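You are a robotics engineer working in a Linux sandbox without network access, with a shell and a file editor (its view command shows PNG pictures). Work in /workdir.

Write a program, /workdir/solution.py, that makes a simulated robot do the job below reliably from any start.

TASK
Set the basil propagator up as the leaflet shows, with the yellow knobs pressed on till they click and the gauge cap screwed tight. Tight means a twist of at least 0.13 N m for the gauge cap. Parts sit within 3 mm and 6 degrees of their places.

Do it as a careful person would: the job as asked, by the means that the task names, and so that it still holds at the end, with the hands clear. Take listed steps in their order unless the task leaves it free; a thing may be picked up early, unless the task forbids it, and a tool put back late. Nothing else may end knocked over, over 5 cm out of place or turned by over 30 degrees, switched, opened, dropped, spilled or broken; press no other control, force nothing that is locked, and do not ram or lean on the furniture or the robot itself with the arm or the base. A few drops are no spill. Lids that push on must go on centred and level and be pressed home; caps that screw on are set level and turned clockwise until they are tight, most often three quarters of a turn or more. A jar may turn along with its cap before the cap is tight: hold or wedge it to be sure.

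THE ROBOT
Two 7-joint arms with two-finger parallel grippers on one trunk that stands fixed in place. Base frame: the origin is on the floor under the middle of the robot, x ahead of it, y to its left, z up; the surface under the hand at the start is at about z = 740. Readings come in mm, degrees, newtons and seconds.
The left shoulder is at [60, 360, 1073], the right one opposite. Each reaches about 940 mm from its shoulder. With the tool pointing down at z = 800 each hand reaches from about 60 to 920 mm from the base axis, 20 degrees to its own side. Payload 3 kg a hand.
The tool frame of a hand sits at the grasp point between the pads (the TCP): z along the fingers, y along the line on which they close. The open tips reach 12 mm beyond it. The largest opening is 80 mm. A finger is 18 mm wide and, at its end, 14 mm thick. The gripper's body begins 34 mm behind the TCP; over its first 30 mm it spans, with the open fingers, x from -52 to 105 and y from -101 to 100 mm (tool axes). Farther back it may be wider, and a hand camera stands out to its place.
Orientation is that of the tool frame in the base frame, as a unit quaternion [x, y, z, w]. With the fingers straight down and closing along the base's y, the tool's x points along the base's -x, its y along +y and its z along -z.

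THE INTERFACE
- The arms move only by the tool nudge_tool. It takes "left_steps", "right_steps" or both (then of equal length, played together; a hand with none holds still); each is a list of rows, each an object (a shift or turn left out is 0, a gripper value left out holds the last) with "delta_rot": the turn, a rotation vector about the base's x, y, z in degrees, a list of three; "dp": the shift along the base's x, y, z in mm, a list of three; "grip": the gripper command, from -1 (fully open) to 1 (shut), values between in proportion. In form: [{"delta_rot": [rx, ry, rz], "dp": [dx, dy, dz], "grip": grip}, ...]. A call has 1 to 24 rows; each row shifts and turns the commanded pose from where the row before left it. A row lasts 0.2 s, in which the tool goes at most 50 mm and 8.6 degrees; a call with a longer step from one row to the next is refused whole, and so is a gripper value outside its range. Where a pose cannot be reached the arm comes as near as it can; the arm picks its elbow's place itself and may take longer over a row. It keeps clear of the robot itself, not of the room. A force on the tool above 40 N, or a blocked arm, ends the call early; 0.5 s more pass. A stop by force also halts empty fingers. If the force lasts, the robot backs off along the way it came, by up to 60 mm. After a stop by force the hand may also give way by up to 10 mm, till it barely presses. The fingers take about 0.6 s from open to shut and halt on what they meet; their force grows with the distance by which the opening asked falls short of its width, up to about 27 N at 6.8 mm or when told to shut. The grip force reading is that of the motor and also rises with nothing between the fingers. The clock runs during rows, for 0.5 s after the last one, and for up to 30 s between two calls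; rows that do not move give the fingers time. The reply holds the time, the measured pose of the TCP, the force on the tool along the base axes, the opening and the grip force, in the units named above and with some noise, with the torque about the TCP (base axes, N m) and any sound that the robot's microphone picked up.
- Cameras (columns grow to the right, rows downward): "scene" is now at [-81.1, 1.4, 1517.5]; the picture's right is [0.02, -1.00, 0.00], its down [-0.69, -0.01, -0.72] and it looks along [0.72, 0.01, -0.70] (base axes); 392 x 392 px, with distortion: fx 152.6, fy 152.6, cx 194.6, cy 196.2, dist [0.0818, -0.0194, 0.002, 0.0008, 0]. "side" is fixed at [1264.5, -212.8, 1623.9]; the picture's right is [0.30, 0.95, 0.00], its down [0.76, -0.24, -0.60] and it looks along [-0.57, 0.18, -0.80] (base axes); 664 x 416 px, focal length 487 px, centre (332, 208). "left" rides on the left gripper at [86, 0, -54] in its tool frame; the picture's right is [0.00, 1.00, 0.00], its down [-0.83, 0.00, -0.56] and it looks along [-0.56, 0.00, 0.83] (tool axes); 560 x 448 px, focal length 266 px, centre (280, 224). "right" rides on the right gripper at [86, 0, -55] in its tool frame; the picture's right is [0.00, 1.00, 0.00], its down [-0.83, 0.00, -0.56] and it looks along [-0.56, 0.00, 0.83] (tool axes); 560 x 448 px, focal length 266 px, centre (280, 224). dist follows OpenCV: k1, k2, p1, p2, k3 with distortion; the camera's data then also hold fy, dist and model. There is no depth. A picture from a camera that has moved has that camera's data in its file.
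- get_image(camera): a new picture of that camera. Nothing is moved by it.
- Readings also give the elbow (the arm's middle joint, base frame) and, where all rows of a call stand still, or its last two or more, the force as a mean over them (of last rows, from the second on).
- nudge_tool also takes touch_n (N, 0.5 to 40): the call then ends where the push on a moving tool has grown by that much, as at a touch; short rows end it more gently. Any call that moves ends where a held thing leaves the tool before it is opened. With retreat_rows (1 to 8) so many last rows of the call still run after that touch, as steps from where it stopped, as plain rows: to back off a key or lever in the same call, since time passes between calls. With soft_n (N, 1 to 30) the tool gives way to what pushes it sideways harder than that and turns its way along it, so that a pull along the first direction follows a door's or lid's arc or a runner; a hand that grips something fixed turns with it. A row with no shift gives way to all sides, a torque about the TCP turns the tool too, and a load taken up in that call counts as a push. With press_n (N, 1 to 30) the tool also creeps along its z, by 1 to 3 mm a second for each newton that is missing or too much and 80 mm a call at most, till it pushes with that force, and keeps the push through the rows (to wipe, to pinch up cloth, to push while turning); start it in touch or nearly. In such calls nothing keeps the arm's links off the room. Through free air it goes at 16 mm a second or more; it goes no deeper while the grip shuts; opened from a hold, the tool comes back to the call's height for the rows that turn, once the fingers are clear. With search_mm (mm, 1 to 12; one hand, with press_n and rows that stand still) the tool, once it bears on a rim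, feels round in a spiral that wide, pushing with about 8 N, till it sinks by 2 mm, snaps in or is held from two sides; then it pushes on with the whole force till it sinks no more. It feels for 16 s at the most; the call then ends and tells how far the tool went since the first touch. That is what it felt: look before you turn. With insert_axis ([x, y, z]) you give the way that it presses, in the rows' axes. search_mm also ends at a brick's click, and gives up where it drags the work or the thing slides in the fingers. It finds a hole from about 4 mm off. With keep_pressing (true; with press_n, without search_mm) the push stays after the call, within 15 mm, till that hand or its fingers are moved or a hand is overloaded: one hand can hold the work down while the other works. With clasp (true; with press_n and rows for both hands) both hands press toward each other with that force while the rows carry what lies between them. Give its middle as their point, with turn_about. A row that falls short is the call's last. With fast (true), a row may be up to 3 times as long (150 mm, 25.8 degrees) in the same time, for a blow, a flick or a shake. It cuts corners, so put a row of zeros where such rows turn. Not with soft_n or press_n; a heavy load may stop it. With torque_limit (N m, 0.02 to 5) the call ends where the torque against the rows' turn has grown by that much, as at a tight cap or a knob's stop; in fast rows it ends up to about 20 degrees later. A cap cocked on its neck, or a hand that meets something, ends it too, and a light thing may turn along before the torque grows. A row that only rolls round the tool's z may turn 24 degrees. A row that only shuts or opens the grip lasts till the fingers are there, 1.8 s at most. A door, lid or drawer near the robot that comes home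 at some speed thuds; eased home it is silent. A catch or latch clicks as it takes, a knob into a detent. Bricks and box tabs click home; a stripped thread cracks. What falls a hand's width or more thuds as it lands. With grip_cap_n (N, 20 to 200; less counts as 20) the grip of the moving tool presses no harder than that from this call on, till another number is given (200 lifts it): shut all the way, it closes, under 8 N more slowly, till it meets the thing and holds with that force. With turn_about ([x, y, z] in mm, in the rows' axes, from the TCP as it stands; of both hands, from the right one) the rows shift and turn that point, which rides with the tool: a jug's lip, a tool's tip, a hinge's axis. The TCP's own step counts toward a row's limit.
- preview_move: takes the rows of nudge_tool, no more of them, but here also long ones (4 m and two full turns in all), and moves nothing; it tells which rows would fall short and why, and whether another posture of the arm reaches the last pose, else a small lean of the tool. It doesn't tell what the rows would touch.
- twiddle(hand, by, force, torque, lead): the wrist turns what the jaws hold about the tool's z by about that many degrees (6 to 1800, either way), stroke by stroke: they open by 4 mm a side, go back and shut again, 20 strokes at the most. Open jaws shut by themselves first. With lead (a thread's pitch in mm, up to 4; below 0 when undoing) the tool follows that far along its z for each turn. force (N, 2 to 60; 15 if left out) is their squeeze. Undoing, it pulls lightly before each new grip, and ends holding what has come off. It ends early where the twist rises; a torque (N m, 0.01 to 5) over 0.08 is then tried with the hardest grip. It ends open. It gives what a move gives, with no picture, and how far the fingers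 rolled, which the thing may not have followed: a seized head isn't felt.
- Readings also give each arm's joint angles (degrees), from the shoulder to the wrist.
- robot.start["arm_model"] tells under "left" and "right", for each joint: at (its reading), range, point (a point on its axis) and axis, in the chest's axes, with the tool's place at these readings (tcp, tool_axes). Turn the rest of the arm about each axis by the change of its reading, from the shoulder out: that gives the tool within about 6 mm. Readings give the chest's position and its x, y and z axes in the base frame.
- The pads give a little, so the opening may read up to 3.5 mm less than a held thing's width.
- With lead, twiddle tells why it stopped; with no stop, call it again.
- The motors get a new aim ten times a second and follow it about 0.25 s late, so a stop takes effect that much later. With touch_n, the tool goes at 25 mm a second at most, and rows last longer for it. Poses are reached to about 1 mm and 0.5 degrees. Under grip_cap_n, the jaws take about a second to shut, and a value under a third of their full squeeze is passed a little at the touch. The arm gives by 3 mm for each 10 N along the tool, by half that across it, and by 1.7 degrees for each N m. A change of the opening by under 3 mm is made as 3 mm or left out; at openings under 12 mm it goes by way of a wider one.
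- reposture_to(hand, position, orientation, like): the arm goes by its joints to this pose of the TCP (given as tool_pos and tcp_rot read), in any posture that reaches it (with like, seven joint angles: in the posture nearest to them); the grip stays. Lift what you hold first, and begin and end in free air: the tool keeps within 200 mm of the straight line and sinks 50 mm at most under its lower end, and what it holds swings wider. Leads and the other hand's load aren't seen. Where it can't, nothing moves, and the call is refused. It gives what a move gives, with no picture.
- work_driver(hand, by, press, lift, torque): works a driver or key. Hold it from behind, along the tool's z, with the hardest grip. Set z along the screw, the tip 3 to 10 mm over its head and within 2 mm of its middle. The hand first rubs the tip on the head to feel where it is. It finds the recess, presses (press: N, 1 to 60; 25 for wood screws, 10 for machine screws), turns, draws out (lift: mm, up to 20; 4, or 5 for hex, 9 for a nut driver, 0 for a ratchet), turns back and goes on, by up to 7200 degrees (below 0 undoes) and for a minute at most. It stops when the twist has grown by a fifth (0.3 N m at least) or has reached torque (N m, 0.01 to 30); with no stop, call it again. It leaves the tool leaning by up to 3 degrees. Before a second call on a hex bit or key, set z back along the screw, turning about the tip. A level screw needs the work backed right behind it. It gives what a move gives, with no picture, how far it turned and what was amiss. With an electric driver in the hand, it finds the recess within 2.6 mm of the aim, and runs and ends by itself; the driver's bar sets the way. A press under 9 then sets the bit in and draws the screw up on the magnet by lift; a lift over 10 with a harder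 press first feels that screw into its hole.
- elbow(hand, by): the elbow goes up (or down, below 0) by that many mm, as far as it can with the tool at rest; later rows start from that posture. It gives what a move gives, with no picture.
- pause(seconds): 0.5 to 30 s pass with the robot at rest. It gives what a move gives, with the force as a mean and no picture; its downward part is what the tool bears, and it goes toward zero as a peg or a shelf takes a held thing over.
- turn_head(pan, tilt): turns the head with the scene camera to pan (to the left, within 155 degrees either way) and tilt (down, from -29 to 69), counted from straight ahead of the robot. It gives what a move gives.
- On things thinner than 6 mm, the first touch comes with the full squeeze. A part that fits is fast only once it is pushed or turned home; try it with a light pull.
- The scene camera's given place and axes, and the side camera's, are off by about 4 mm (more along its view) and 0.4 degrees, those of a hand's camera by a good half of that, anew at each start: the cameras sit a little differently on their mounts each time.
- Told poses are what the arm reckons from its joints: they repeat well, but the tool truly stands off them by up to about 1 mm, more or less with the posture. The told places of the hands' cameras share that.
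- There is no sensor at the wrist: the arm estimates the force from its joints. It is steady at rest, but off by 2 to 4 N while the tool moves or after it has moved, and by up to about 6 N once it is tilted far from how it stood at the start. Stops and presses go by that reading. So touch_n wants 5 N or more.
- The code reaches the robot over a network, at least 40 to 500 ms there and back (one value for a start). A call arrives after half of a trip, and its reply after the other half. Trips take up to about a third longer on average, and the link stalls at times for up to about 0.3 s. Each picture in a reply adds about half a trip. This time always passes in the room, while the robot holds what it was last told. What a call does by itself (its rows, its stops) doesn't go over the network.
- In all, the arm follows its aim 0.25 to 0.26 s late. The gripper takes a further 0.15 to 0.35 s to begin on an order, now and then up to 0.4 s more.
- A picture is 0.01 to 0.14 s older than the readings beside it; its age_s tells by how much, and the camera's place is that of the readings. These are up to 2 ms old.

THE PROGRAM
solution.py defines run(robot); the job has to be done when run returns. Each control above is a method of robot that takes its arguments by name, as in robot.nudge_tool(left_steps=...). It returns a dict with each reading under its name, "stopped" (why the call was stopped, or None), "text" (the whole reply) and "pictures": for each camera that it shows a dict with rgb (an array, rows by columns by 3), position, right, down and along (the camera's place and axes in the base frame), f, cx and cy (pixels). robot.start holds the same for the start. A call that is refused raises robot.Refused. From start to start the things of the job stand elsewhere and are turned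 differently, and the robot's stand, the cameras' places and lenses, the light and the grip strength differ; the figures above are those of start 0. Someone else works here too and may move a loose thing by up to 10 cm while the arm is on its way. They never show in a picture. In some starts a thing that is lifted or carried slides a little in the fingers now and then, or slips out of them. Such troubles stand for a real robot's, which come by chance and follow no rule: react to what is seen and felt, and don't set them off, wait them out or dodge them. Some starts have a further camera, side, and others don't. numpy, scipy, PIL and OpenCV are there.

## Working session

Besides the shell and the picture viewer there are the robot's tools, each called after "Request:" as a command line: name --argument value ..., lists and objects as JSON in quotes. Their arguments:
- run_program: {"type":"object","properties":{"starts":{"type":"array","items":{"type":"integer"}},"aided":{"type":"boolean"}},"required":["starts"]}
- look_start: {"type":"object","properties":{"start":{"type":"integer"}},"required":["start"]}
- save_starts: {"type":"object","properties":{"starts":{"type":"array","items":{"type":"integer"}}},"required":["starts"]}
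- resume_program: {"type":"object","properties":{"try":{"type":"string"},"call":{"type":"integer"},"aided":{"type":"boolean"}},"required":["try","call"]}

Start 0 reads:
clock: 0.0
left_tool_pos: [522.3, 116.8, 992.4]
left_tcp_rot: [0.0, 1.0, 0.0, 0.0]
left_force: [0.0, 0.0, 0.0]
left_torque: [0.0, 0.0, 0.0]
left_gripper_width: 80.0
left_grip_force: 0.0
left_joint angles: [23.3, 1.2, 4.4, 129.5, -0.1, 49.3, 27.8]
left_elbow: [139.0, 319.0, 1387.0]
right_tool_pos: [546.1, -364.7, 1035.0]
right_tcp_rot: [0.001, 1.0, 0.0, 0.0]
right_force: [0.0, 0.0, 0.0]
right_torque: [0.0, 0.0, 0.0]
right_gripper_width: 80.0
right_grip_force: 0.0
right_joint angles: [-1.0, -8.0, 0.5, 133.5, 0.1, 54.6, -0.5]
right_elbow: [97.0, -360.0, 1397.0]
chest position: [0.1, -0.1, 1073.0]
chest axes: [[1.0, -0.0004, 0.0], [0.0004, 1.0, 0.0], [0.0, 0.0, 1.0]]
head pan, tilt: [0.9, 44.0]
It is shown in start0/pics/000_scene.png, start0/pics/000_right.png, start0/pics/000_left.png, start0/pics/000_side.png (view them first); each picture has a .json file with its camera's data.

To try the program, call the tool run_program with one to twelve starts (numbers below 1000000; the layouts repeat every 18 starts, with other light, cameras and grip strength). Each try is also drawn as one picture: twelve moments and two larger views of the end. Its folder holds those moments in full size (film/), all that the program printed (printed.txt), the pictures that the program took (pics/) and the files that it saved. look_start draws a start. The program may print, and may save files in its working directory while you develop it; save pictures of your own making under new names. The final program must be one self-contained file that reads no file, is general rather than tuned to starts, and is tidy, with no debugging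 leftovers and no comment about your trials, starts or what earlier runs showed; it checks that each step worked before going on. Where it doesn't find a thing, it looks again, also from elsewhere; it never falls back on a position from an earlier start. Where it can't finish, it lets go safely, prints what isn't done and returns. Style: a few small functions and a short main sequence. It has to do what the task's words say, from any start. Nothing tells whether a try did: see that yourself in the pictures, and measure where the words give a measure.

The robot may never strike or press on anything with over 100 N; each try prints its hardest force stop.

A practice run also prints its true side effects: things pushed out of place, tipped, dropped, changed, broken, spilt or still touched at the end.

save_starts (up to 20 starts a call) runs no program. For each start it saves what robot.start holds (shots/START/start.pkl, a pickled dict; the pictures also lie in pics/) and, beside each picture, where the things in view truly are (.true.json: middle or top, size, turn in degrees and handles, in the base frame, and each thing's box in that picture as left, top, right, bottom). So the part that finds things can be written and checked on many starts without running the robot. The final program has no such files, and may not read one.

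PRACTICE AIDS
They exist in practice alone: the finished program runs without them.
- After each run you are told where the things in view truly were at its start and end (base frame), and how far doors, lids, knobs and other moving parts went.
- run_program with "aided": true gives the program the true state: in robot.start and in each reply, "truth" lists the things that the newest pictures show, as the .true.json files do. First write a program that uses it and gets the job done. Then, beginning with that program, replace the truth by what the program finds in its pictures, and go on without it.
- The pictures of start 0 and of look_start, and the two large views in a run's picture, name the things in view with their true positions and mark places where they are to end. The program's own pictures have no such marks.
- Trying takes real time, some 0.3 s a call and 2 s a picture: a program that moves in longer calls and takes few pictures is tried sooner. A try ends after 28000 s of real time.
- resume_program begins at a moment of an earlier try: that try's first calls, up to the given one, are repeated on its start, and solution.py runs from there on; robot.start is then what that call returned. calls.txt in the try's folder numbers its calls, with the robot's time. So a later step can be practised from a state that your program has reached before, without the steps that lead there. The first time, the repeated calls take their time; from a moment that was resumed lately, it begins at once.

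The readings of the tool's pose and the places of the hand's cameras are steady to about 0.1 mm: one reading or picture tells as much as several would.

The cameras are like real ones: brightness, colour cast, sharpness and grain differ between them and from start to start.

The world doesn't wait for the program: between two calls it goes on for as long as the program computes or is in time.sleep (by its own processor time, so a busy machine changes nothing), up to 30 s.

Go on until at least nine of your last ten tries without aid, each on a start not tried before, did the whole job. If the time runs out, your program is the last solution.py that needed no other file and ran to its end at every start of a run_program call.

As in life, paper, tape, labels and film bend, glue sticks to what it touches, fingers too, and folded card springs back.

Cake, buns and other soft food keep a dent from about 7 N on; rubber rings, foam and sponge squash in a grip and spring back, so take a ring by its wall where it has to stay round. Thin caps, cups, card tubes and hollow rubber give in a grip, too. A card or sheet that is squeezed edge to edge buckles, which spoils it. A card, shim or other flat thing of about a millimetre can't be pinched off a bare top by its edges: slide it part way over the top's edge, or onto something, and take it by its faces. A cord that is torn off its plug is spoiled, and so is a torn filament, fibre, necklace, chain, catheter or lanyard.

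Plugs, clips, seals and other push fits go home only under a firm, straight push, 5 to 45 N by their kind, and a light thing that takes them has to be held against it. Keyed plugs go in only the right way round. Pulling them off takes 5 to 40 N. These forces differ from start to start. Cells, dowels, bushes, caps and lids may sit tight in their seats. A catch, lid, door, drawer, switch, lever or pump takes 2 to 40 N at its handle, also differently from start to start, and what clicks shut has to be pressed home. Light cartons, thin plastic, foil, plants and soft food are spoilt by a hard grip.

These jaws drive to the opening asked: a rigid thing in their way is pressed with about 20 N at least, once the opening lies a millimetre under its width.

```bash
cd /workdir; ls -laR . | head -50; cat start0/pics/*.json | head -200; nproc; free -g; python3 -c "import cv2, scipy, numpy; print(cv2.__version__, scipy.__version__, numpy.__version__)"
```

```text
.:
total 16
drwxr-xr-x  4 agent agent 4096 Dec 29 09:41 .
drwxr-xr-x 22 root  root  4096 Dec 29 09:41 ..
drwxr-xr-x  2 agent agent 4096 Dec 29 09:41 pics
drwxr-xr-x  3 agent agent 4096 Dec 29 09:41 start0

./pics:
total 8
drwxr-xr-x 2 agent agent 4096 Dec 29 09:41 .
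drwxr-xr-x 4 agent agent 4096 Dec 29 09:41 ..

./start0:
total 12
drwxr-xr-x 3 agent agent 4096 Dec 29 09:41 .
drwxr-xr-x 4 agent agent 4096 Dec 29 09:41 ..
drwxr-xr-x 2 agent agent 4096 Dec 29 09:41 pics

./start0/pics:
total 1336
drwxr-xr-x 2 agent agent   4096 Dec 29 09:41 .
drwxr-xr-x 3 agent agent   4096 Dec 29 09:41 ..
-rw-r--r-- 1 agent agent    194 Jan  1  1970 000_left.json
-rw-r--r-- 1 agent agent 370709 Jan  1  1970 000_left.png
-rw-r--r-- 1 agent agent    193 Jan  1  1970 000_right.json
-rw-r--r-- 1 agent agent 323268 Jan  1  1970 000_right.png
-rw-r--r-- 1 agent agent    269 Jan  1  1970 000_scene.json
-rw-r--r-- 1 agent agent 245665 Jan  1  1970 000_scene.png
-rw-r--r-- 1 agent agent    197 Jan  1  1970 000_side.json
-rw-r--r-- 1 agent agent 400119 Jan  1  1970 000_side.png
{"position": [437.5, 117.5, 1045.7], "right": [-0.0013, 1.0, -0.0006], "down": [0.8266, 0.0013, 0.5629], "along": [0.5629, 0.0002, -0.8266], "f": 265.8, "cx": 280.0, "cy": 224.0, "age_s": 0.036}{"position": [461.0, -363.7, 1088.9], "right": [-0.0, 1.0, -0.0011], "down": [0.8267, 0.0006, 0.5625], "along": [0.5625, -0.0008, -0.8267], "f": 265.8, "cx": 280.0, "cy": 224.0, "age_s": 0.041}{"position": [-81.1, 1.4, 1517.5], "right": [0.0153, -0.9999, 0.0], "down": [-0.695, -0.0106, -0.7189], "along": [0.7188, 0.011, -0.6951], "f": 152.6, "cx": 194.6, "cy": 196.2, "fy": 152.6, "dist": [0.0818, -0.0194, 0.002, 0.0008, 0], "model": "radial", "age_s": 0.048}{"position": [1264.5, -212.8, 1623.9], "right": [0.3008, 0.9537, 0.0], "down": [0.7634, -0.2408, -0.5993], "along": [-0.5715, 0.1803, -0.8005], "f": 487.0, "cx": 332.0, "cy": 208.0, "age_s": 0.041}2
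               total        used        free      shared  buff/cache   available
Mem:               3           0           3           0           0           3
Swap:              0           0           0
4.12.0 1.16.1 2.3.5
```

View /workdir/start0/pics/000_scene.png

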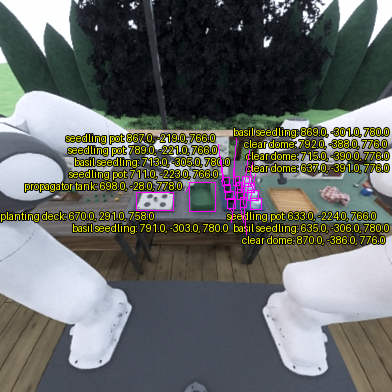

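View /workdir/start0/pics/000_right.png

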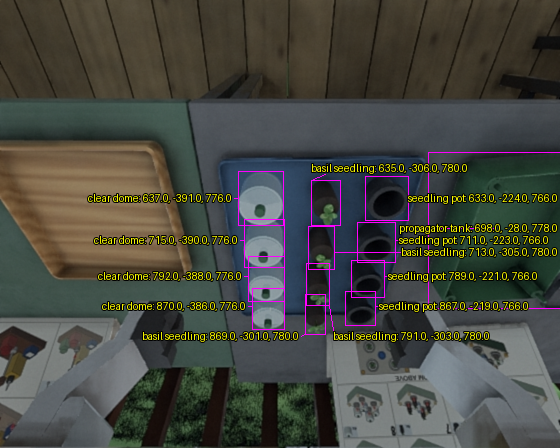

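View /workdir/start0/pics/000_left.png

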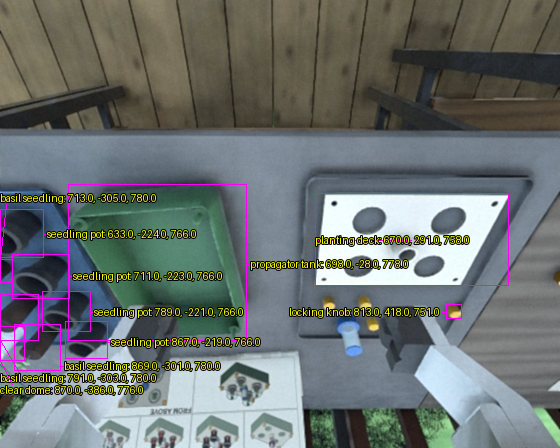

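View /workdir/start0/pics/000_side.png

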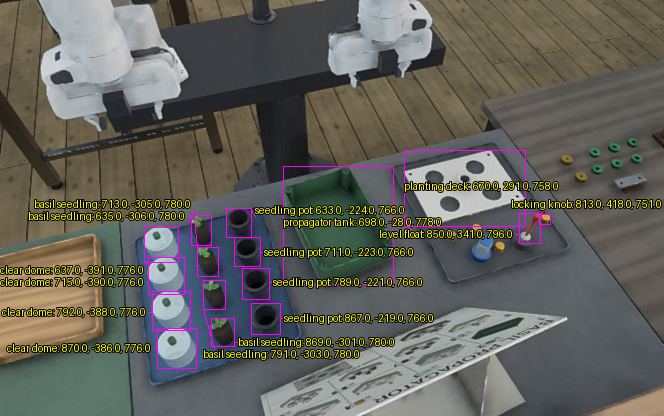

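Request:
save_starts --starts '[0,1,2,3,4,5,6,7,8,9,10,11,12,13,14,15,16,17]'

```text
shots/0: start.pkl, pics/000_scene.true.json, pics/000_right.true.json, pics/000_left.true.json, pics/000_side.true.json
shots/1: start.pkl, pics/000_scene.true.json, pics/000_right.true.json, pics/000_left.true.json, pics/000_side.true.json
shots/2: start.pkl, pics/000_scene.true.json, pics/000_right.true.json, pics/000_left.true.json, pics/000_side.true.json
shots/3: start.pkl, pics/000_scene.true.json, pics/000_right.true.json, pics/000_left.true.json, pics/000_side.true.json
shots/4: start.pkl, pics/000_scene.true.json, pics/000_right.true.json, pics/000_left.true.json, pics/000_side.true.json
shots/5: start.pkl, pics/000_scene.true.json, pics/000_right.true.json, pics/000_left.true.json, pics/000_side.true.json
shots/6: start.pkl, pics/000_scene.true.json, pics/000_right.true.json, pics/000_left.true.json, pics/000_side.true.json
shots/7: start.pkl, pics/000_scene.true.json, pics/000_right.true.json, pics/000_left.true.json, pics/000_side.true.json
shots/8: start.pkl, pics/000_scene.true.json, pics/000_right.true.json, pics/000_left.true.json, pics/000_side.true.json
shots/9: start.pkl, pics/000_scene.true.json, pics/000_right.true.json, pics/000_left.true.json, pics/000_side.true.json
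shots/10: start.pkl, pics/000_scene.true.json, pics/000_right.true.json, pics/000_left.true.json, pics/000_side.true.json
shots/11: start.pkl, pics/000_scene.true.json, pics/000_right.true.json, pics/000_left.true.json, pics/000_side.true.json
shots/12: start.pkl, pics/000_scene.true.json, pics/000_right.true.json, pics/000_left.true.json, pics/000_side.true.json
shots/13: start.pkl, pics/000_scene.true.json, pics/000_right.true.json, pics/000_left.true.json, pics/000_side.true.json
shots/14: start.pkl, pics/000_scene.true.json, pics/000_right.true.json, pics/000_left.true.json, pics/000_side.true.json
shots/15: start.pkl, pics/000_scene.true.json, pics/000_right.true.json, pics/000_left.true.json, pics/000_side.true.json
shots/16: start.pkl, pics/000_scene.true.json, pics/000_right.true.json, pics/000_left.true.json, pics/000_side.true.json
shots/17: start.pkl, pics/000_scene.true.json, pics/000_right.true.json, pics/000_left.true.json, pics/000_side.true.json
```

Request:
look_start --start 1

```text
clock: 0.0
left_tool_pos: [639.8, 160.0, 991.2]
left_tcp_rot: [0.0, 1.0, 0.0, 0.0]
left_force: [0.0, 0.0, 0.0]
left_torque: [0.0, 0.0, 0.0]
left_gripper_width: 80.0
left_grip_force: 0.1
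left_joint angles: [14.5, 15.8, 4.9, 109.9, -1.6, 54.3, 20.1]
left_elbow: [217.8, 312.0, 1355.1]
right_tool_pos: [553.1, -423.7, 1083.3]
right_tcp_rot: [0.001, 1.0, 0.0, 0.0]
right_force: [0.0, 0.0, 0.0]
right_torque: [0.0, 0.0, 0.0]
right_gripper_width: 80.0
right_grip_force: 0.0
right_joint angles: [-7.9, -9.1, 0.5, 127.1, 0.1, 62.0, -7.4]
right_elbow: [91.0, -363.8, 1398.0]
chest position: [0.0, 0.1, 1073.0]
chest axes: [[1.0, -0.0004, 0.0], [0.0004, 1.0, 0.0], [0.0, 0.0, 1.0]]
head pan, tilt: [-7.9, 48.7]
pictures: runs/002_start1/pics/000_scene.png, runs/002_start1/pics/000_right.png, runs/002_start1/pics/000_left.png, runs/002_start1/pics/000_side.png
```

```bash
cd /workdir; ls shots/0 shots/0/pics; cat shots/0/pics/000_side.true.json; echo; python3 -c "
import pickle
d=pickle.load(open('shots/0/start.pkl','rb'))
for k,v in d.items():
    if k=='pictures':
        for c,p in v.items(): print(c,{a:(b if a!='rgb' else b.shape) for a,b in p.items()})
    else: print(k,repr(v))
"
```

```text
shots/0:
pics
start.pkl

shots/0/pics:
000_left.json
000_left.png
000_left.true.json
000_right.json
000_right.png
000_right.true.json
000_scene.json
000_scene.png
000_scene.true.json
000_side.json
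000_side.png
000_side.true.json
{"time_s": 0.0, "things": [{"name": "propagator tank", "centre": [698.0, -28.0, 778.0], "size": [230.0, 160.0, 76.0], "yaw": -175.0, "tilt": 0, "foot_top_z": [740.0, 816.0], "box": [283, 166, 393, 284]}, {"name": "planting deck", "centre": [670.0, 291.0, 758.0], "size": [230.0, 160.0, 28.0], "yaw": -90.0, "tilt": 0, "foot_top_z": [744.0, 772.0], "box": [404, 150, 525, 226]}, {"name": "level float", "centre": [850.0, 341.0, 796.0], "size": [20.0, 20.0, 98.0], "yaw": -90.0, "tilt": 0, "foot_top_z": [747.0, 845.0], "box": [519, 213, 540, 243]}, {"name": "seedling pot", "centre": [633.0, -224.0, 766.0], "size": [51.0, 51.0, 45.0], "yaw": -89.0, "tilt": 0, "foot_top_z": [744.0, 789.0], "box": [226, 208, 251, 237]}, {"name": "basil seedling", "centre": [635.0, -306.0, 780.0], "size": [34.0, 34.0, 73.0], "yaw": -179.0, "tilt": 0, "foot_top_z": [744.0, 817.0], "box": [191, 215, 211, 245]}, {"name": "clear dome", "centre": [637.0, -391.0, 776.0], "size": [60.0, 58.0, 64.0], "yaw": -89.0, "tilt": 0, "foot_top_z": [744.0, 808.0], "box": [144, 227, 178, 262]}, {"name": "seedling pot", "centre": [711.0, -223.0, 766.0], "size": [51.0, 51.0, 45.0], "yaw": -89.0, "tilt": 0, "foot_top_z": [744.0, 789.0], "box": [234, 237, 260, 266]}, {"name": "basil seedling", "centre": [713.0, -305.0, 780.0], "size": [34.0, 34.0, 73.0], "yaw": -144.0, "tilt": 0, "foot_top_z": [744.0, 817.0], "box": [197, 247, 218, 276]}, {"name": "clear dome", "centre": [715.0, -390.0, 776.0], "size": [60.0, 58.0, 64.0], "yaw": -89.0, "tilt": 0, "foot_top_z": [744.0, 808.0], "box": [148, 257, 184, 294]}, {"name": "seedling pot", "centre": [789.0, -221.0, 766.0], "size": [51.0, 51.0, 45.0], "yaw": -89.0, "tilt": 0, "foot_top_z": [744.0, 789.0], "box": [242, 268, 269, 299]}, {"name": "basil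 seedling", "centre": [791.0, -303.0, 780.0], "size": [34.0, 34.0, 73.0], "yaw": -109.0, "tilt": 0, "foot_top_z": [744.0, 817.0], "box": [203, 280, 225, 309]}, {"name": "clear dome", "centre": [792.0, -388.0, 776.0], "size": [60.0, 58.0, 64.0], "yaw": -89.0, "tilt": 0, "foot_top_z": [744.0, 808.0], "box": [152, 291, 190, 330]}, {"name": "seedling pot", "centre": [867.0, -219.0, 766.0], "size": [51.0, 51.0, 45.0], "yaw": -89.0, "tilt": 0, "foot_top_z": [744.0, 789.0], "box": [251, 303, 280, 334]}, {"name": "basil seedling", "centre": [869.0, -301.0, 780.0], "size": [34.0, 34.0, 73.0], "yaw": -74.0, "tilt": 0, "foot_top_z": [744.0, 817.0], "box": [211, 318, 234, 346]}, {"name": "clear dome", "centre": [870.0, -386.0, 776.0], "size": [60.0, 58.0, 64.0], "yaw": -89.0, "tilt": 0, "foot_top_z": [744.0, 808.0], "box": [157, 328, 196, 368]}, {"name": "locking knob", "centre": [813.0, 418.0, 751.0], "size": [18.0, 18.0, 15.0], "yaw": -135.0, "tilt": 0, "foot_top_z": [744.0, 759.0], "box": [539, 214, 550, 224]}]}
stopped None
text 'clock: 0.0\nleft_tool_pos: [522.3, 116.8, 992.4]\nleft_tcp_rot: [0.0, 1.0, 0.0, 0.0]\nleft_force: [0.0, 0.0, 0.0]\nleft_torque: [0.0, 0.0, 0.0]\nleft_gripper_width: 80.0\nleft_grip_force: 0.0\nleft_joint angles: [23.3, 1.2, 4.4, 129.5, -0.1, 49.3, 27.8]\nleft_elbow: [139.0, 319.0, 1387.0]\nright_tool_pos: [546.1, -364.7, 1035.0]\nright_tcp_rot: [0.001, 1.0, 0.0, 0.0]\nright_force: [0.0, 0.0, 0.0]\nright_torque: [0.0, 0.0, 0.0]\nright_gripper_width: 80.0\nright_grip_force: 0.0\nright_joint angles: [-1.0, -8.0, 0.5, 133.5, 0.1, 54.6, -0.5]\nright_elbow: [97.0, -360.0, 1397.0]\nchest position: [0.1, -0.1, 1073.0]\nchest axes: [[1.0, -0.0004, 0.0], [0.0004, 1.0, 0.0], [0.0, 0.0, 1.0]]\nhead pan, tilt: [0.9, 44.0]'
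clock 0.0
left_tool_pos [522.3, 116.8, 992.4]
left_tcp_rot [0.0, 1.0, 0.0, 0.0]
left_force [0.0, 0.0, 0.0]
left_torque [0.0, 0.0, 0.0]
left_gripper_width 80.0
left_grip_force 0.0
left_joint angles [23.3, 1.2, 4.4, 129.5, -0.1, 49.3, 27.8]
left_elbow [139.0, 319.0, 1387.0]
right_tool_pos [546.1, -364.7, 1035.0]
right_tcp_rot [0.001, 1.0, 0.0, 0.0]
right_force [0.0, 0.0, 0.0]
right_torque [0.0, 0.0, 0.0]
right_gripper_width 80.0
right_grip_force 0.0
right_joint angles [-1.0, -8.0, 0.5, 133.5, 0.1, 54.6, -0.5]
right_elbow [97.0, -360.0, 1397.0]
chest position [0.1, -0.1, 1073.0]
chest axes [[1.0, -0.0004, 0.0], [0.0004, 1.0, 0.0], [0.0, 0.0, 1.0]]
head pan, tilt [0.9, 44.0]
scene {'position': array([-8.1100e+01,  1.4000e+00,  1.5175e+03]), 'right': array([ 0.0153, -0.9999,  0.    ]), 'down': array([-0.695 , -0.0106, -0.7189]), 'along': array([ 0.7188,  0.011 , -0.6951]), 'f': 152.6, 'cx': 194.6, 'cy': 196.2, 'fy': 152.6, 'dist': array([ 0.0818, -0.0194,  0.002 ,  0.0008,  0.    ]), 'model': 'radial', 'age_s': 0.048, 'rgb': (392, 392, 3)}
right {'position': array([ 461. , -363.7, 1088.9]), 'right': array([-0.    ,  1.    , -0.0011]), 'down': array([8.267e-01, 6.000e-04, 5.625e-01]), 'along': array([ 5.625e-01, -8.000e-04, -8.267e-01]), 'f': 265.8, 'cx': 280.0, 'cy': 224.0, 'age_s': 0.041, 'rgb': (448, 560, 3)}
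left {'position': array([ 437.5,  117.5, 1045.7]), 'right': array([-1.3e-03,  1.0e+00, -6.0e-04]), 'down': array([0.8266, 0.0013, 0.5629]), 'along': array([ 5.629e-01,  2.000e-04, -8.266e-01]), 'f': 265.8, 'cx': 280.0, 'cy': 224.0, 'age_s': 0.036, 'rgb': (448, 560, 3)}
side {'position': array([1264.5, -212.8, 1623.9]), 'right': array([0.3008, 0.9537, 0.    ]), 'down': array([ 0.7634, -0.2408, -0.5993]), 'along': array([-0.5715,  0.1803, -0.8005]), 'f': 487.0, 'cx': 332.0, 'cy': 208.0, 'age_s': 0.041, 'rgb': (416, 664, 3)}
arm_model {'left': {'at': [23.34, 1.23, 4.38, 129.46, -0.13, 49.3, 27.82], 'range': [[-164.0, 164.0], [-99.0, 99.0], [-164.0, 164.0], [6.0, 174.0], [-164.0, 164.0], [-33.0, 179.0], [-209.0, 119.0]], 'point': [[60.0, 360.0, 0.0], [60.0, 360.0, 0.0], [66.2, 357.3, 315.9], [139.2, 318.9, 314.2], [444.5, 158.2, 126.4], [444.5, 158.2, 126.4], [522.3, 117.1, 19.4]], 'axis': [[0.0, 0.0, -1.0], [0.3962, 0.9182, 0.0], [-0.0197, 0.0085, -0.9998], [0.4652, 0.8852, -0.0016], [-0.6707, 0.3537, 0.6519], [0.4665, 0.8845, 0.0], [-0.0002, 0.0, 1.0]], 'slides': [False, False, False, False, False, False, False], 'tcp': [522.3, 117.1, -80.6], 'tool_axes': [[-1.0, -0.0003, -0.0002], [-0.0003, 1.0, 0.0], [0.0002, 0.0, -1.0]]}, 'right': {'at': [-1.01, -8.04, 0.49, 133.47, 0.09, 54.58, -0.53], 'range': [[-164.0, 164.0], [-99.0, 99.0], [-164.0, 164.0], [6.0, 174.0], [-164.0, 164.0], [-33.0, 179.0], [-209.0, 119.0]], 'point': [[60.0, -360.0, 0.0], [60.0, -360.0, 0.0], [15.8, -359.2, 312.9], [97.5, -360.0, 324.4], [458.2, -363.5, 169.0], [458.2, -363.5, 169.0], [546.2, -364.4, 62.0]], 'axis': [[0.0, 0.0, 1.0], [0.0177, 0.9998, 0.0], [-0.1398, 0.0025, 0.9902], [0.0092, 1.0, -0.0012], [0.8147, -0.0082, -0.5798], [0.0101, 1.0, 0.0], [-0.0003, 0.0, -1.0]], 'slides': [False, False, False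, False, False, False, False], 'tcp': [546.1, -364.4, -38.0], 'tool_axes': [[-1.0, 0.0009, 0.0003], [0.0009, 1.0, 0.0], [-0.0003, 0.0, -1.0]]}}
```

View /workdir/runs/002_start1/pics/000_side.png

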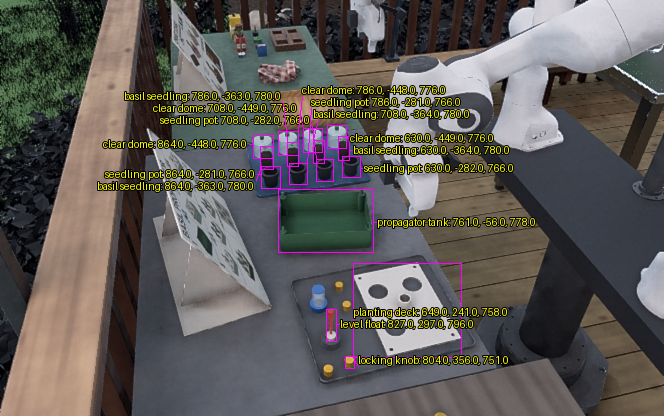

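```bash
cd /workdir; cat > summ.py <<'E'
import json,glob,pickle,sys
for s in range(18):
    th={}
    for f in glob.glob(f'shots/{s}/pics/*.true.json'):
        for t in json.load(open(f))['things']:
            th[(t['name'],tuple(t['centre']))]=t
    d=pickle.load(open(f'shots/{s}/start.pkl','rb'))
    print('==',s,d['left_tool_pos'],d['right_tool_pos'],d['head pan, tilt'],d['chest position'],list(d['pictures']), d['pictures']['left']['f'],d['pictures']['left']['rgb'].shape)
    for k in sorted(th):
        t=th[k]
        print('  ',t['name'],t['centre'],t['size'],t['yaw'],t['foot_top_z'],{a:b for a,b in t.items() if a not in('name','centre','size','yaw','foot_top_z','box','tilt')} or '')
E
python3 summ.py | grep -v -E "seedling|dome"
```

```text
== 0 [522.3, 116.8, 992.4] [546.1, -364.7, 1035.0] [0.9, 44.0] [0.1, -0.1, 1073.0] ['scene', 'right', 'left', 'side'] 265.8 (448, 560, 3)
   level float [850.0, 341.0, 796.0] [20.0, 20.0, 98.0] -90.0 [747.0, 845.0] 
   locking knob [813.0, 418.0, 751.0] [18.0, 18.0, 15.0] -135.0 [744.0, 759.0] 
   planting deck [670.0, 291.0, 758.0] [230.0, 160.0, 28.0] -90.0 [744.0, 772.0] 
   propagator tank [698.0, -28.0, 778.0] [230.0, 160.0, 76.0] -175.0 [740.0, 816.0] 
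== 1 [639.8, 160.0, 991.2] [553.1, -423.7, 1083.3] [-7.9, 48.7] [0.0, 0.1, 1073.0] ['scene', 'right', 'left', 'side'] 265.8 (448, 560, 3)
   level float [827.0, 297.0, 796.0] [20.0, 20.0, 98.0] -88.0 [747.0, 845.0] 
   locking knob [804.0, 356.0, 751.0] [18.0, 18.0, 15.0] 156.0 [744.0, 759.0] 
   planting deck [649.0, 241.0, 758.0] [230.0, 160.0, 28.0] -88.0 [744.0, 772.0] 
   propagator tank [761.0, -56.0, 778.0] [230.0, 160.0, 76.0] -10.0 [740.0, 816.0] 
== 2 [481.2, 61.8, 1045.1] [595.4, -367.1, 1021.3] [-1.9, 48.3] [-0.0, 0.1, 1072.9] ['scene', 'right', 'left', 'side'] 265.8 (448, 560, 3)
   level float [842.0, 290.0, 796.0] [20.0, 20.0, 98.0] -89.0 [747.0, 845.0] 
   locking knob [784.0, 329.0, 751.0] [18.0, 18.0, 15.0] -179.0 [744.0, 759.0] 
   planting deck [663.0, 238.0, 758.0] [230.0, 160.0, 28.0] -89.0 [744.0, 772.0] 
   propagator tank [726.0, -75.0, 778.0] [230.0, 160.0, 76.0] -168.0 [740.0, 816.0] 
== 3 [627.6, 142.5, 1096.6] [325.5, -684.9, 992.2] [-1.5, 36.2] [-0.1, 0.1, 1073.0] ['scene', 'right', 'left', 'side'] 265.8 (448, 560, 3)
   level float [851.0, 334.0, 796.0] [20.0, 20.0, 98.0] -92.0 [747.0, 845.0] 
   locking knob [800.0, 410.0, 751.0] [18.0, 18.0, 15.0] -170.0 [744.0, 759.0] 
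   planting deck [669.0, 292.0, 758.0] [230.0, 160.0, 28.0] -92.0 [744.0, 772.0] 
   propagator tank [770.0, -13.0, 778.0] [230.0, 160.0, 76.0] -90.0 [740.0, 816.0] 
== 4 [642.4, 244.5, 1065.6] [482.4, -244.2, 1090.9] [4.1, 56.6] [-0.1, 0.2, 1073.2] ['scene', 'right', 'left', 'side'] 265.8 (448, 560, 3)
   level float [840.0, 344.0, 796.0] [20.0, 20.0, 98.0] -92.0 [747.0, 845.0] 
   locking knob [774.0, 300.0, 751.0] [18.0, 18.0, 15.0] 13.0 [744.0, 759.0] 
   planting deck [646.0, 290.0, 758.0] [230.0, 160.0, 28.0] 86.0 [744.0, 772.0] 
   propagator tank [745.0, -21.0, 778.0] [230.0, 160.0, 76.0] -85.0 [740.0, 816.0] 
== 5 [631.9, 173.8, 1079.9] [314.1, -694.1, 1000.0] [-3.2, 34.2] [-0.1, 0.1, 1073.0] ['scene', 'right', 'left', 'side'] 265.8 (448, 560, 3)
   level float [846.0, 306.0, 796.0] [20.0, 20.0, 98.0] -89.0 [747.0, 845.0] 
   locking knob [874.0, 260.0, 751.0] [18.0, 18.0, 15.0] 114.0 [744.0, 759.0] 
   planting deck [667.0, 253.0, 758.0] [230.0, 160.0, 28.0] -89.0 [744.0, 772.0] 
   propagator tank [779.0, -46.0, 778.0] [230.0, 160.0, 76.0] -70.0 [740.0, 816.0] 
== 6 [431.8, 555.0, 1067.7] [505.0, -401.9, 999.5] [-1.2, 48.5] [-0.1, 0.1, 1072.9] ['scene', 'right', 'left', 'side'] 265.8 (448, 560, 3)
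   level float [843.0, 242.0, 796.0] [20.0, 20.0, 98.0] -92.0 [747.0, 845.0] 
   locking knob [793.0, 240.0, 751.0] [18.0, 18.0, 15.0] -168.0 [744.0, 759.0] 
   planting deck [661.0, 198.0, 758.0] [230.0, 160.0, 28.0] -92.0 [744.0, 772.0] 
   propagator tank [694.0, -96.0, 778.0] [230.0, 160.0, 76.0] 29.0 [740.0, 816.0] 
== 7 [558.7, 212.7, 1036.6] [329.7, -681.6, 1005.1] [-7.1, 38.4] [0.1, 0.0, 1073.0] ['scene', 'right', 'left', 'side'] 265.8 (448, 560, 3)
   level float [850.0, 341.0, 796.0] [20.0, 20.0, 98.0] -90.0 [747.0, 845.0] 
   locking knob [882.0, 407.0, 751.0] [18.0, 18.0, 15.0] 48.0 [744.0, 759.0] 
   planting deck [670.0, 291.0, 758.0] [230.0, 160.0, 28.0] -90.0 [744.0, 772.0] 
   propagator tank [716.0, 17.0, 778.0] [230.0, 160.0, 76.0] -176.0 [740.0, 816.0] 
== 8 [587.4, 158.2, 1087.5] [464.3, -304.5, 1097.9] [-3.2, 43.0] [-0.0, 0.1, 1072.8] ['scene', 'right', 'left', 'side'] 265.8 (448, 560, 3)
   level float [859.0, 295.0, 796.0] [20.0, 20.0, 98.0] -90.0 [747.0, 845.0] 
   locking knob [813.0, 368.0, 751.0] [18.0, 18.0, 15.0] -158.0 [744.0, 759.0] 
   planting deck [679.0, 243.0, 758.0] [230.0, 160.0, 28.0] -90.0 [744.0, 772.0] 
   propagator tank [672.0, -47.0, 778.0] [230.0, 160.0, 76.0] -100.0 [740.0, 816.0] 
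== 9 [582.6, 37.0, 1058.1] [289.9, -710.9, 1046.6] [-11.3, 45.1] [-0.0, -0.1, 1073.0] ['scene', 'right', 'left', 'side'] 265.8 (448, 560, 3)
   level float [831.0, 248.0, 796.0] [20.0, 20.0, 98.0] -88.0 [747.0, 845.0] 
   locking knob [908.0, 258.0, 747.0] [18.0, 18.0, 15.0] 150.0 [740.0, 755.0] 
   planting deck [653.0, 192.0, 758.0] [230.0, 160.0, 28.0] -88.0 [744.0, 772.0] 
   propagator tank [761.0, -92.0, 778.0] [230.0, 160.0, 76.0] -162.0 [740.0, 816.0] 
== 10 [532.7, 139.4, 1033.0] [490.2, -260.0, 1076.9] [-4.9, 53.9] [0.1, 0.1, 1073.1] ['scene', 'right', 'left', 'side'] 265.8 (448, 560, 3)
   level float [838.0, 340.0, 796.0] [20.0, 20.0, 98.0] -92.0 [747.0, 845.0] 
   locking knob [783.0, 318.0, 751.0] [18.0, 18.0, 15.0] -4.0 [744.0, 759.0] 
   planting deck [656.0, 297.0, 758.0] [230.0, 160.0, 28.0] -92.0 [744.0, 772.0] 
   propagator tank [766.0, 4.0, 778.0] [230.0, 160.0, 76.0] -21.0 [740.0, 816.0] 
== 11 [516.1, 114.2, 1089.6] [606.1, -338.2, 1032.0] [1.7, 36.3] [-0.0, -0.1, 1072.9] ['scene', 'right', 'left', 'side'] 265.8 (448, 560, 3)
   level float [843.0, 292.0, 796.0] [20.0, 20.0, 98.0] -93.0 [747.0, 845.0] 
   locking knob [786.0, 292.0, 751.0] [18.0, 18.0, 15.0] 156.0 [744.0, 759.0] 
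   planting deck [661.0, 252.0, 758.0] [230.0, 160.0, 28.0] -93.0 [744.0, 772.0] 
   propagator tank [809.0, -38.0, 778.0] [230.0, 160.0, 76.0] -84.0 [740.0, 816.0] 
== 12 [516.8, 99.2, 1057.0] [419.9, -321.4, 1031.1] [-0.5, 43.4] [-0.1, -0.0, 1073.0] ['scene', 'right', 'left', 'side'] 265.8 (448, 560, 3)
   level float [838.0, 290.0, 796.0] [20.0, 20.0, 98.0] -89.0 [747.0, 845.0] 
   locking knob [910.0, 240.0, 747.0] [18.0, 18.0, 15.0] -78.0 [740.0, 755.0] 
   planting deck [659.0, 237.0, 758.0] [230.0, 160.0, 28.0] -89.0 [744.0, 772.0] 
   propagator tank [838.0, -54.0, 778.0] [230.0, 160.0, 76.0] -100.0 [740.0, 816.0] 
== 13 [582.5, 198.7, 1051.5] [545.7, -379.0, 1033.5] [-2.5, 43.2] [-0.2, -0.2, 1072.9] ['scene', 'right', 'left', 'side'] 265.8 (448, 560, 3)
   level float [827.0, 288.0, 796.0] [20.0, 20.0, 98.0] -89.0 [747.0, 845.0] 
   locking knob [892.0, 259.0, 747.0] [18.0, 18.0, 15.0] 36.0 [740.0, 755.0] 
   planting deck [648.0, 234.0, 758.0] [230.0, 160.0, 28.0] -89.0 [744.0, 772.0] 
   propagator tank [785.0, -24.0, 778.0] [230.0, 160.0, 76.0] 174.0 [740.0, 816.0] 
== 14 [606.2, 152.5, 1080.0] [540.4, -323.6, 1063.8] [-1.5, 50.7] [0.1, -0.0, 1073.0] ['scene', 'right', 'left', 'side'] 265.8 (448, 560, 3)
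   level float [862.0, 288.0, 796.0] [20.0, 20.0, 98.0] -91.0 [747.0, 845.0] 
   locking knob [895.0, 338.0, 751.0] [18.0, 18.0, 15.0] -57.0 [744.0, 759.0] 
   planting deck [681.0, 241.0, 758.0] [230.0, 160.0, 28.0] -91.0 [744.0, 772.0] 
   propagator tank [694.0, -78.0, 778.0] [230.0, 160.0, 76.0] 9.0 [740.0, 816.0] 
== 15 [415.8, 582.7, 996.4] [512.2, -387.5, 1035.2] [2.7, 32.9] [0.1, -0.1, 1072.9] ['scene', 'right', 'left', 'side'] 265.8 (448, 560, 3)
   level float [843.0, 295.0, 796.0] [20.0, 20.0, 98.0] -87.0 [747.0, 845.0] 
   locking knob [864.0, 363.0, 751.0] [18.0, 18.0, 15.0] 92.0 [744.0, 759.0] 
   planting deck [665.0, 237.0, 758.0] [230.0, 160.0, 28.0] -87.0 [744.0, 772.0] 
   propagator tank [737.0, -60.0, 778.0] [230.0, 160.0, 76.0] 86.0 [740.0, 816.0] 
== 16 [565.9, 102.9, 1010.9] [536.4, -294.5, 1080.7] [-2.4, 33.7] [-0.0, 0.0, 1073.0] ['scene', 'right', 'left', 'side'] 265.8 (448, 560, 3)
   level float [861.0, 300.0, 796.0] [20.0, 20.0, 98.0] -87.0 [747.0, 845.0] 
   locking knob [828.0, 370.0, 751.0] [18.0, 18.0, 15.0] -85.0 [744.0, 759.0] 
   planting deck [684.0, 241.0, 758.0] [230.0, 160.0, 28.0] -87.0 [744.0, 772.0] 
   propagator tank [791.0, -49.0, 778.0] [230.0, 160.0, 76.0] -16.0 [740.0, 816.0] 
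== 17 [614.5, 113.6, 1063.1] [540.7, -435.4, 1069.5] [-2.4, 50.7] [0.0, 0.0, 1073.0] ['scene', 'right', 'left', 'side'] 265.8 (448, 560, 3)
   level float [845.0, 303.0, 796.0] [20.0, 20.0, 98.0] -88.0 [747.0, 845.0] 
   locking knob [870.0, 355.0, 751.0] [18.0, 18.0, 15.0] 137.0 [744.0, 759.0] 
   planting deck [667.0, 248.0, 758.0] [230.0, 160.0, 28.0] -88.0 [744.0, 772.0] 
   propagator tank [782.0, -51.0, 778.0] [230.0, 160.0, 76.0] 4.0 [740.0, 816.0] 
```

```bash
cd /workdir; mkdir -p v; python3 -c "
import pickle,cv2,numpy as np
for c in ['left','right','side']:
    d=pickle.load(open('shots/0/start.pkl','rb'))
    im=d['pictures'][c]['rgb']
    cv2.imwrite(f'v/s0_{c}.png',cv2.resize(im[:,:,::-1],None,fx=2.5,fy=2.5,interpolation=cv2.INTER_CUBIC))
"
```

```text
(no output)
```

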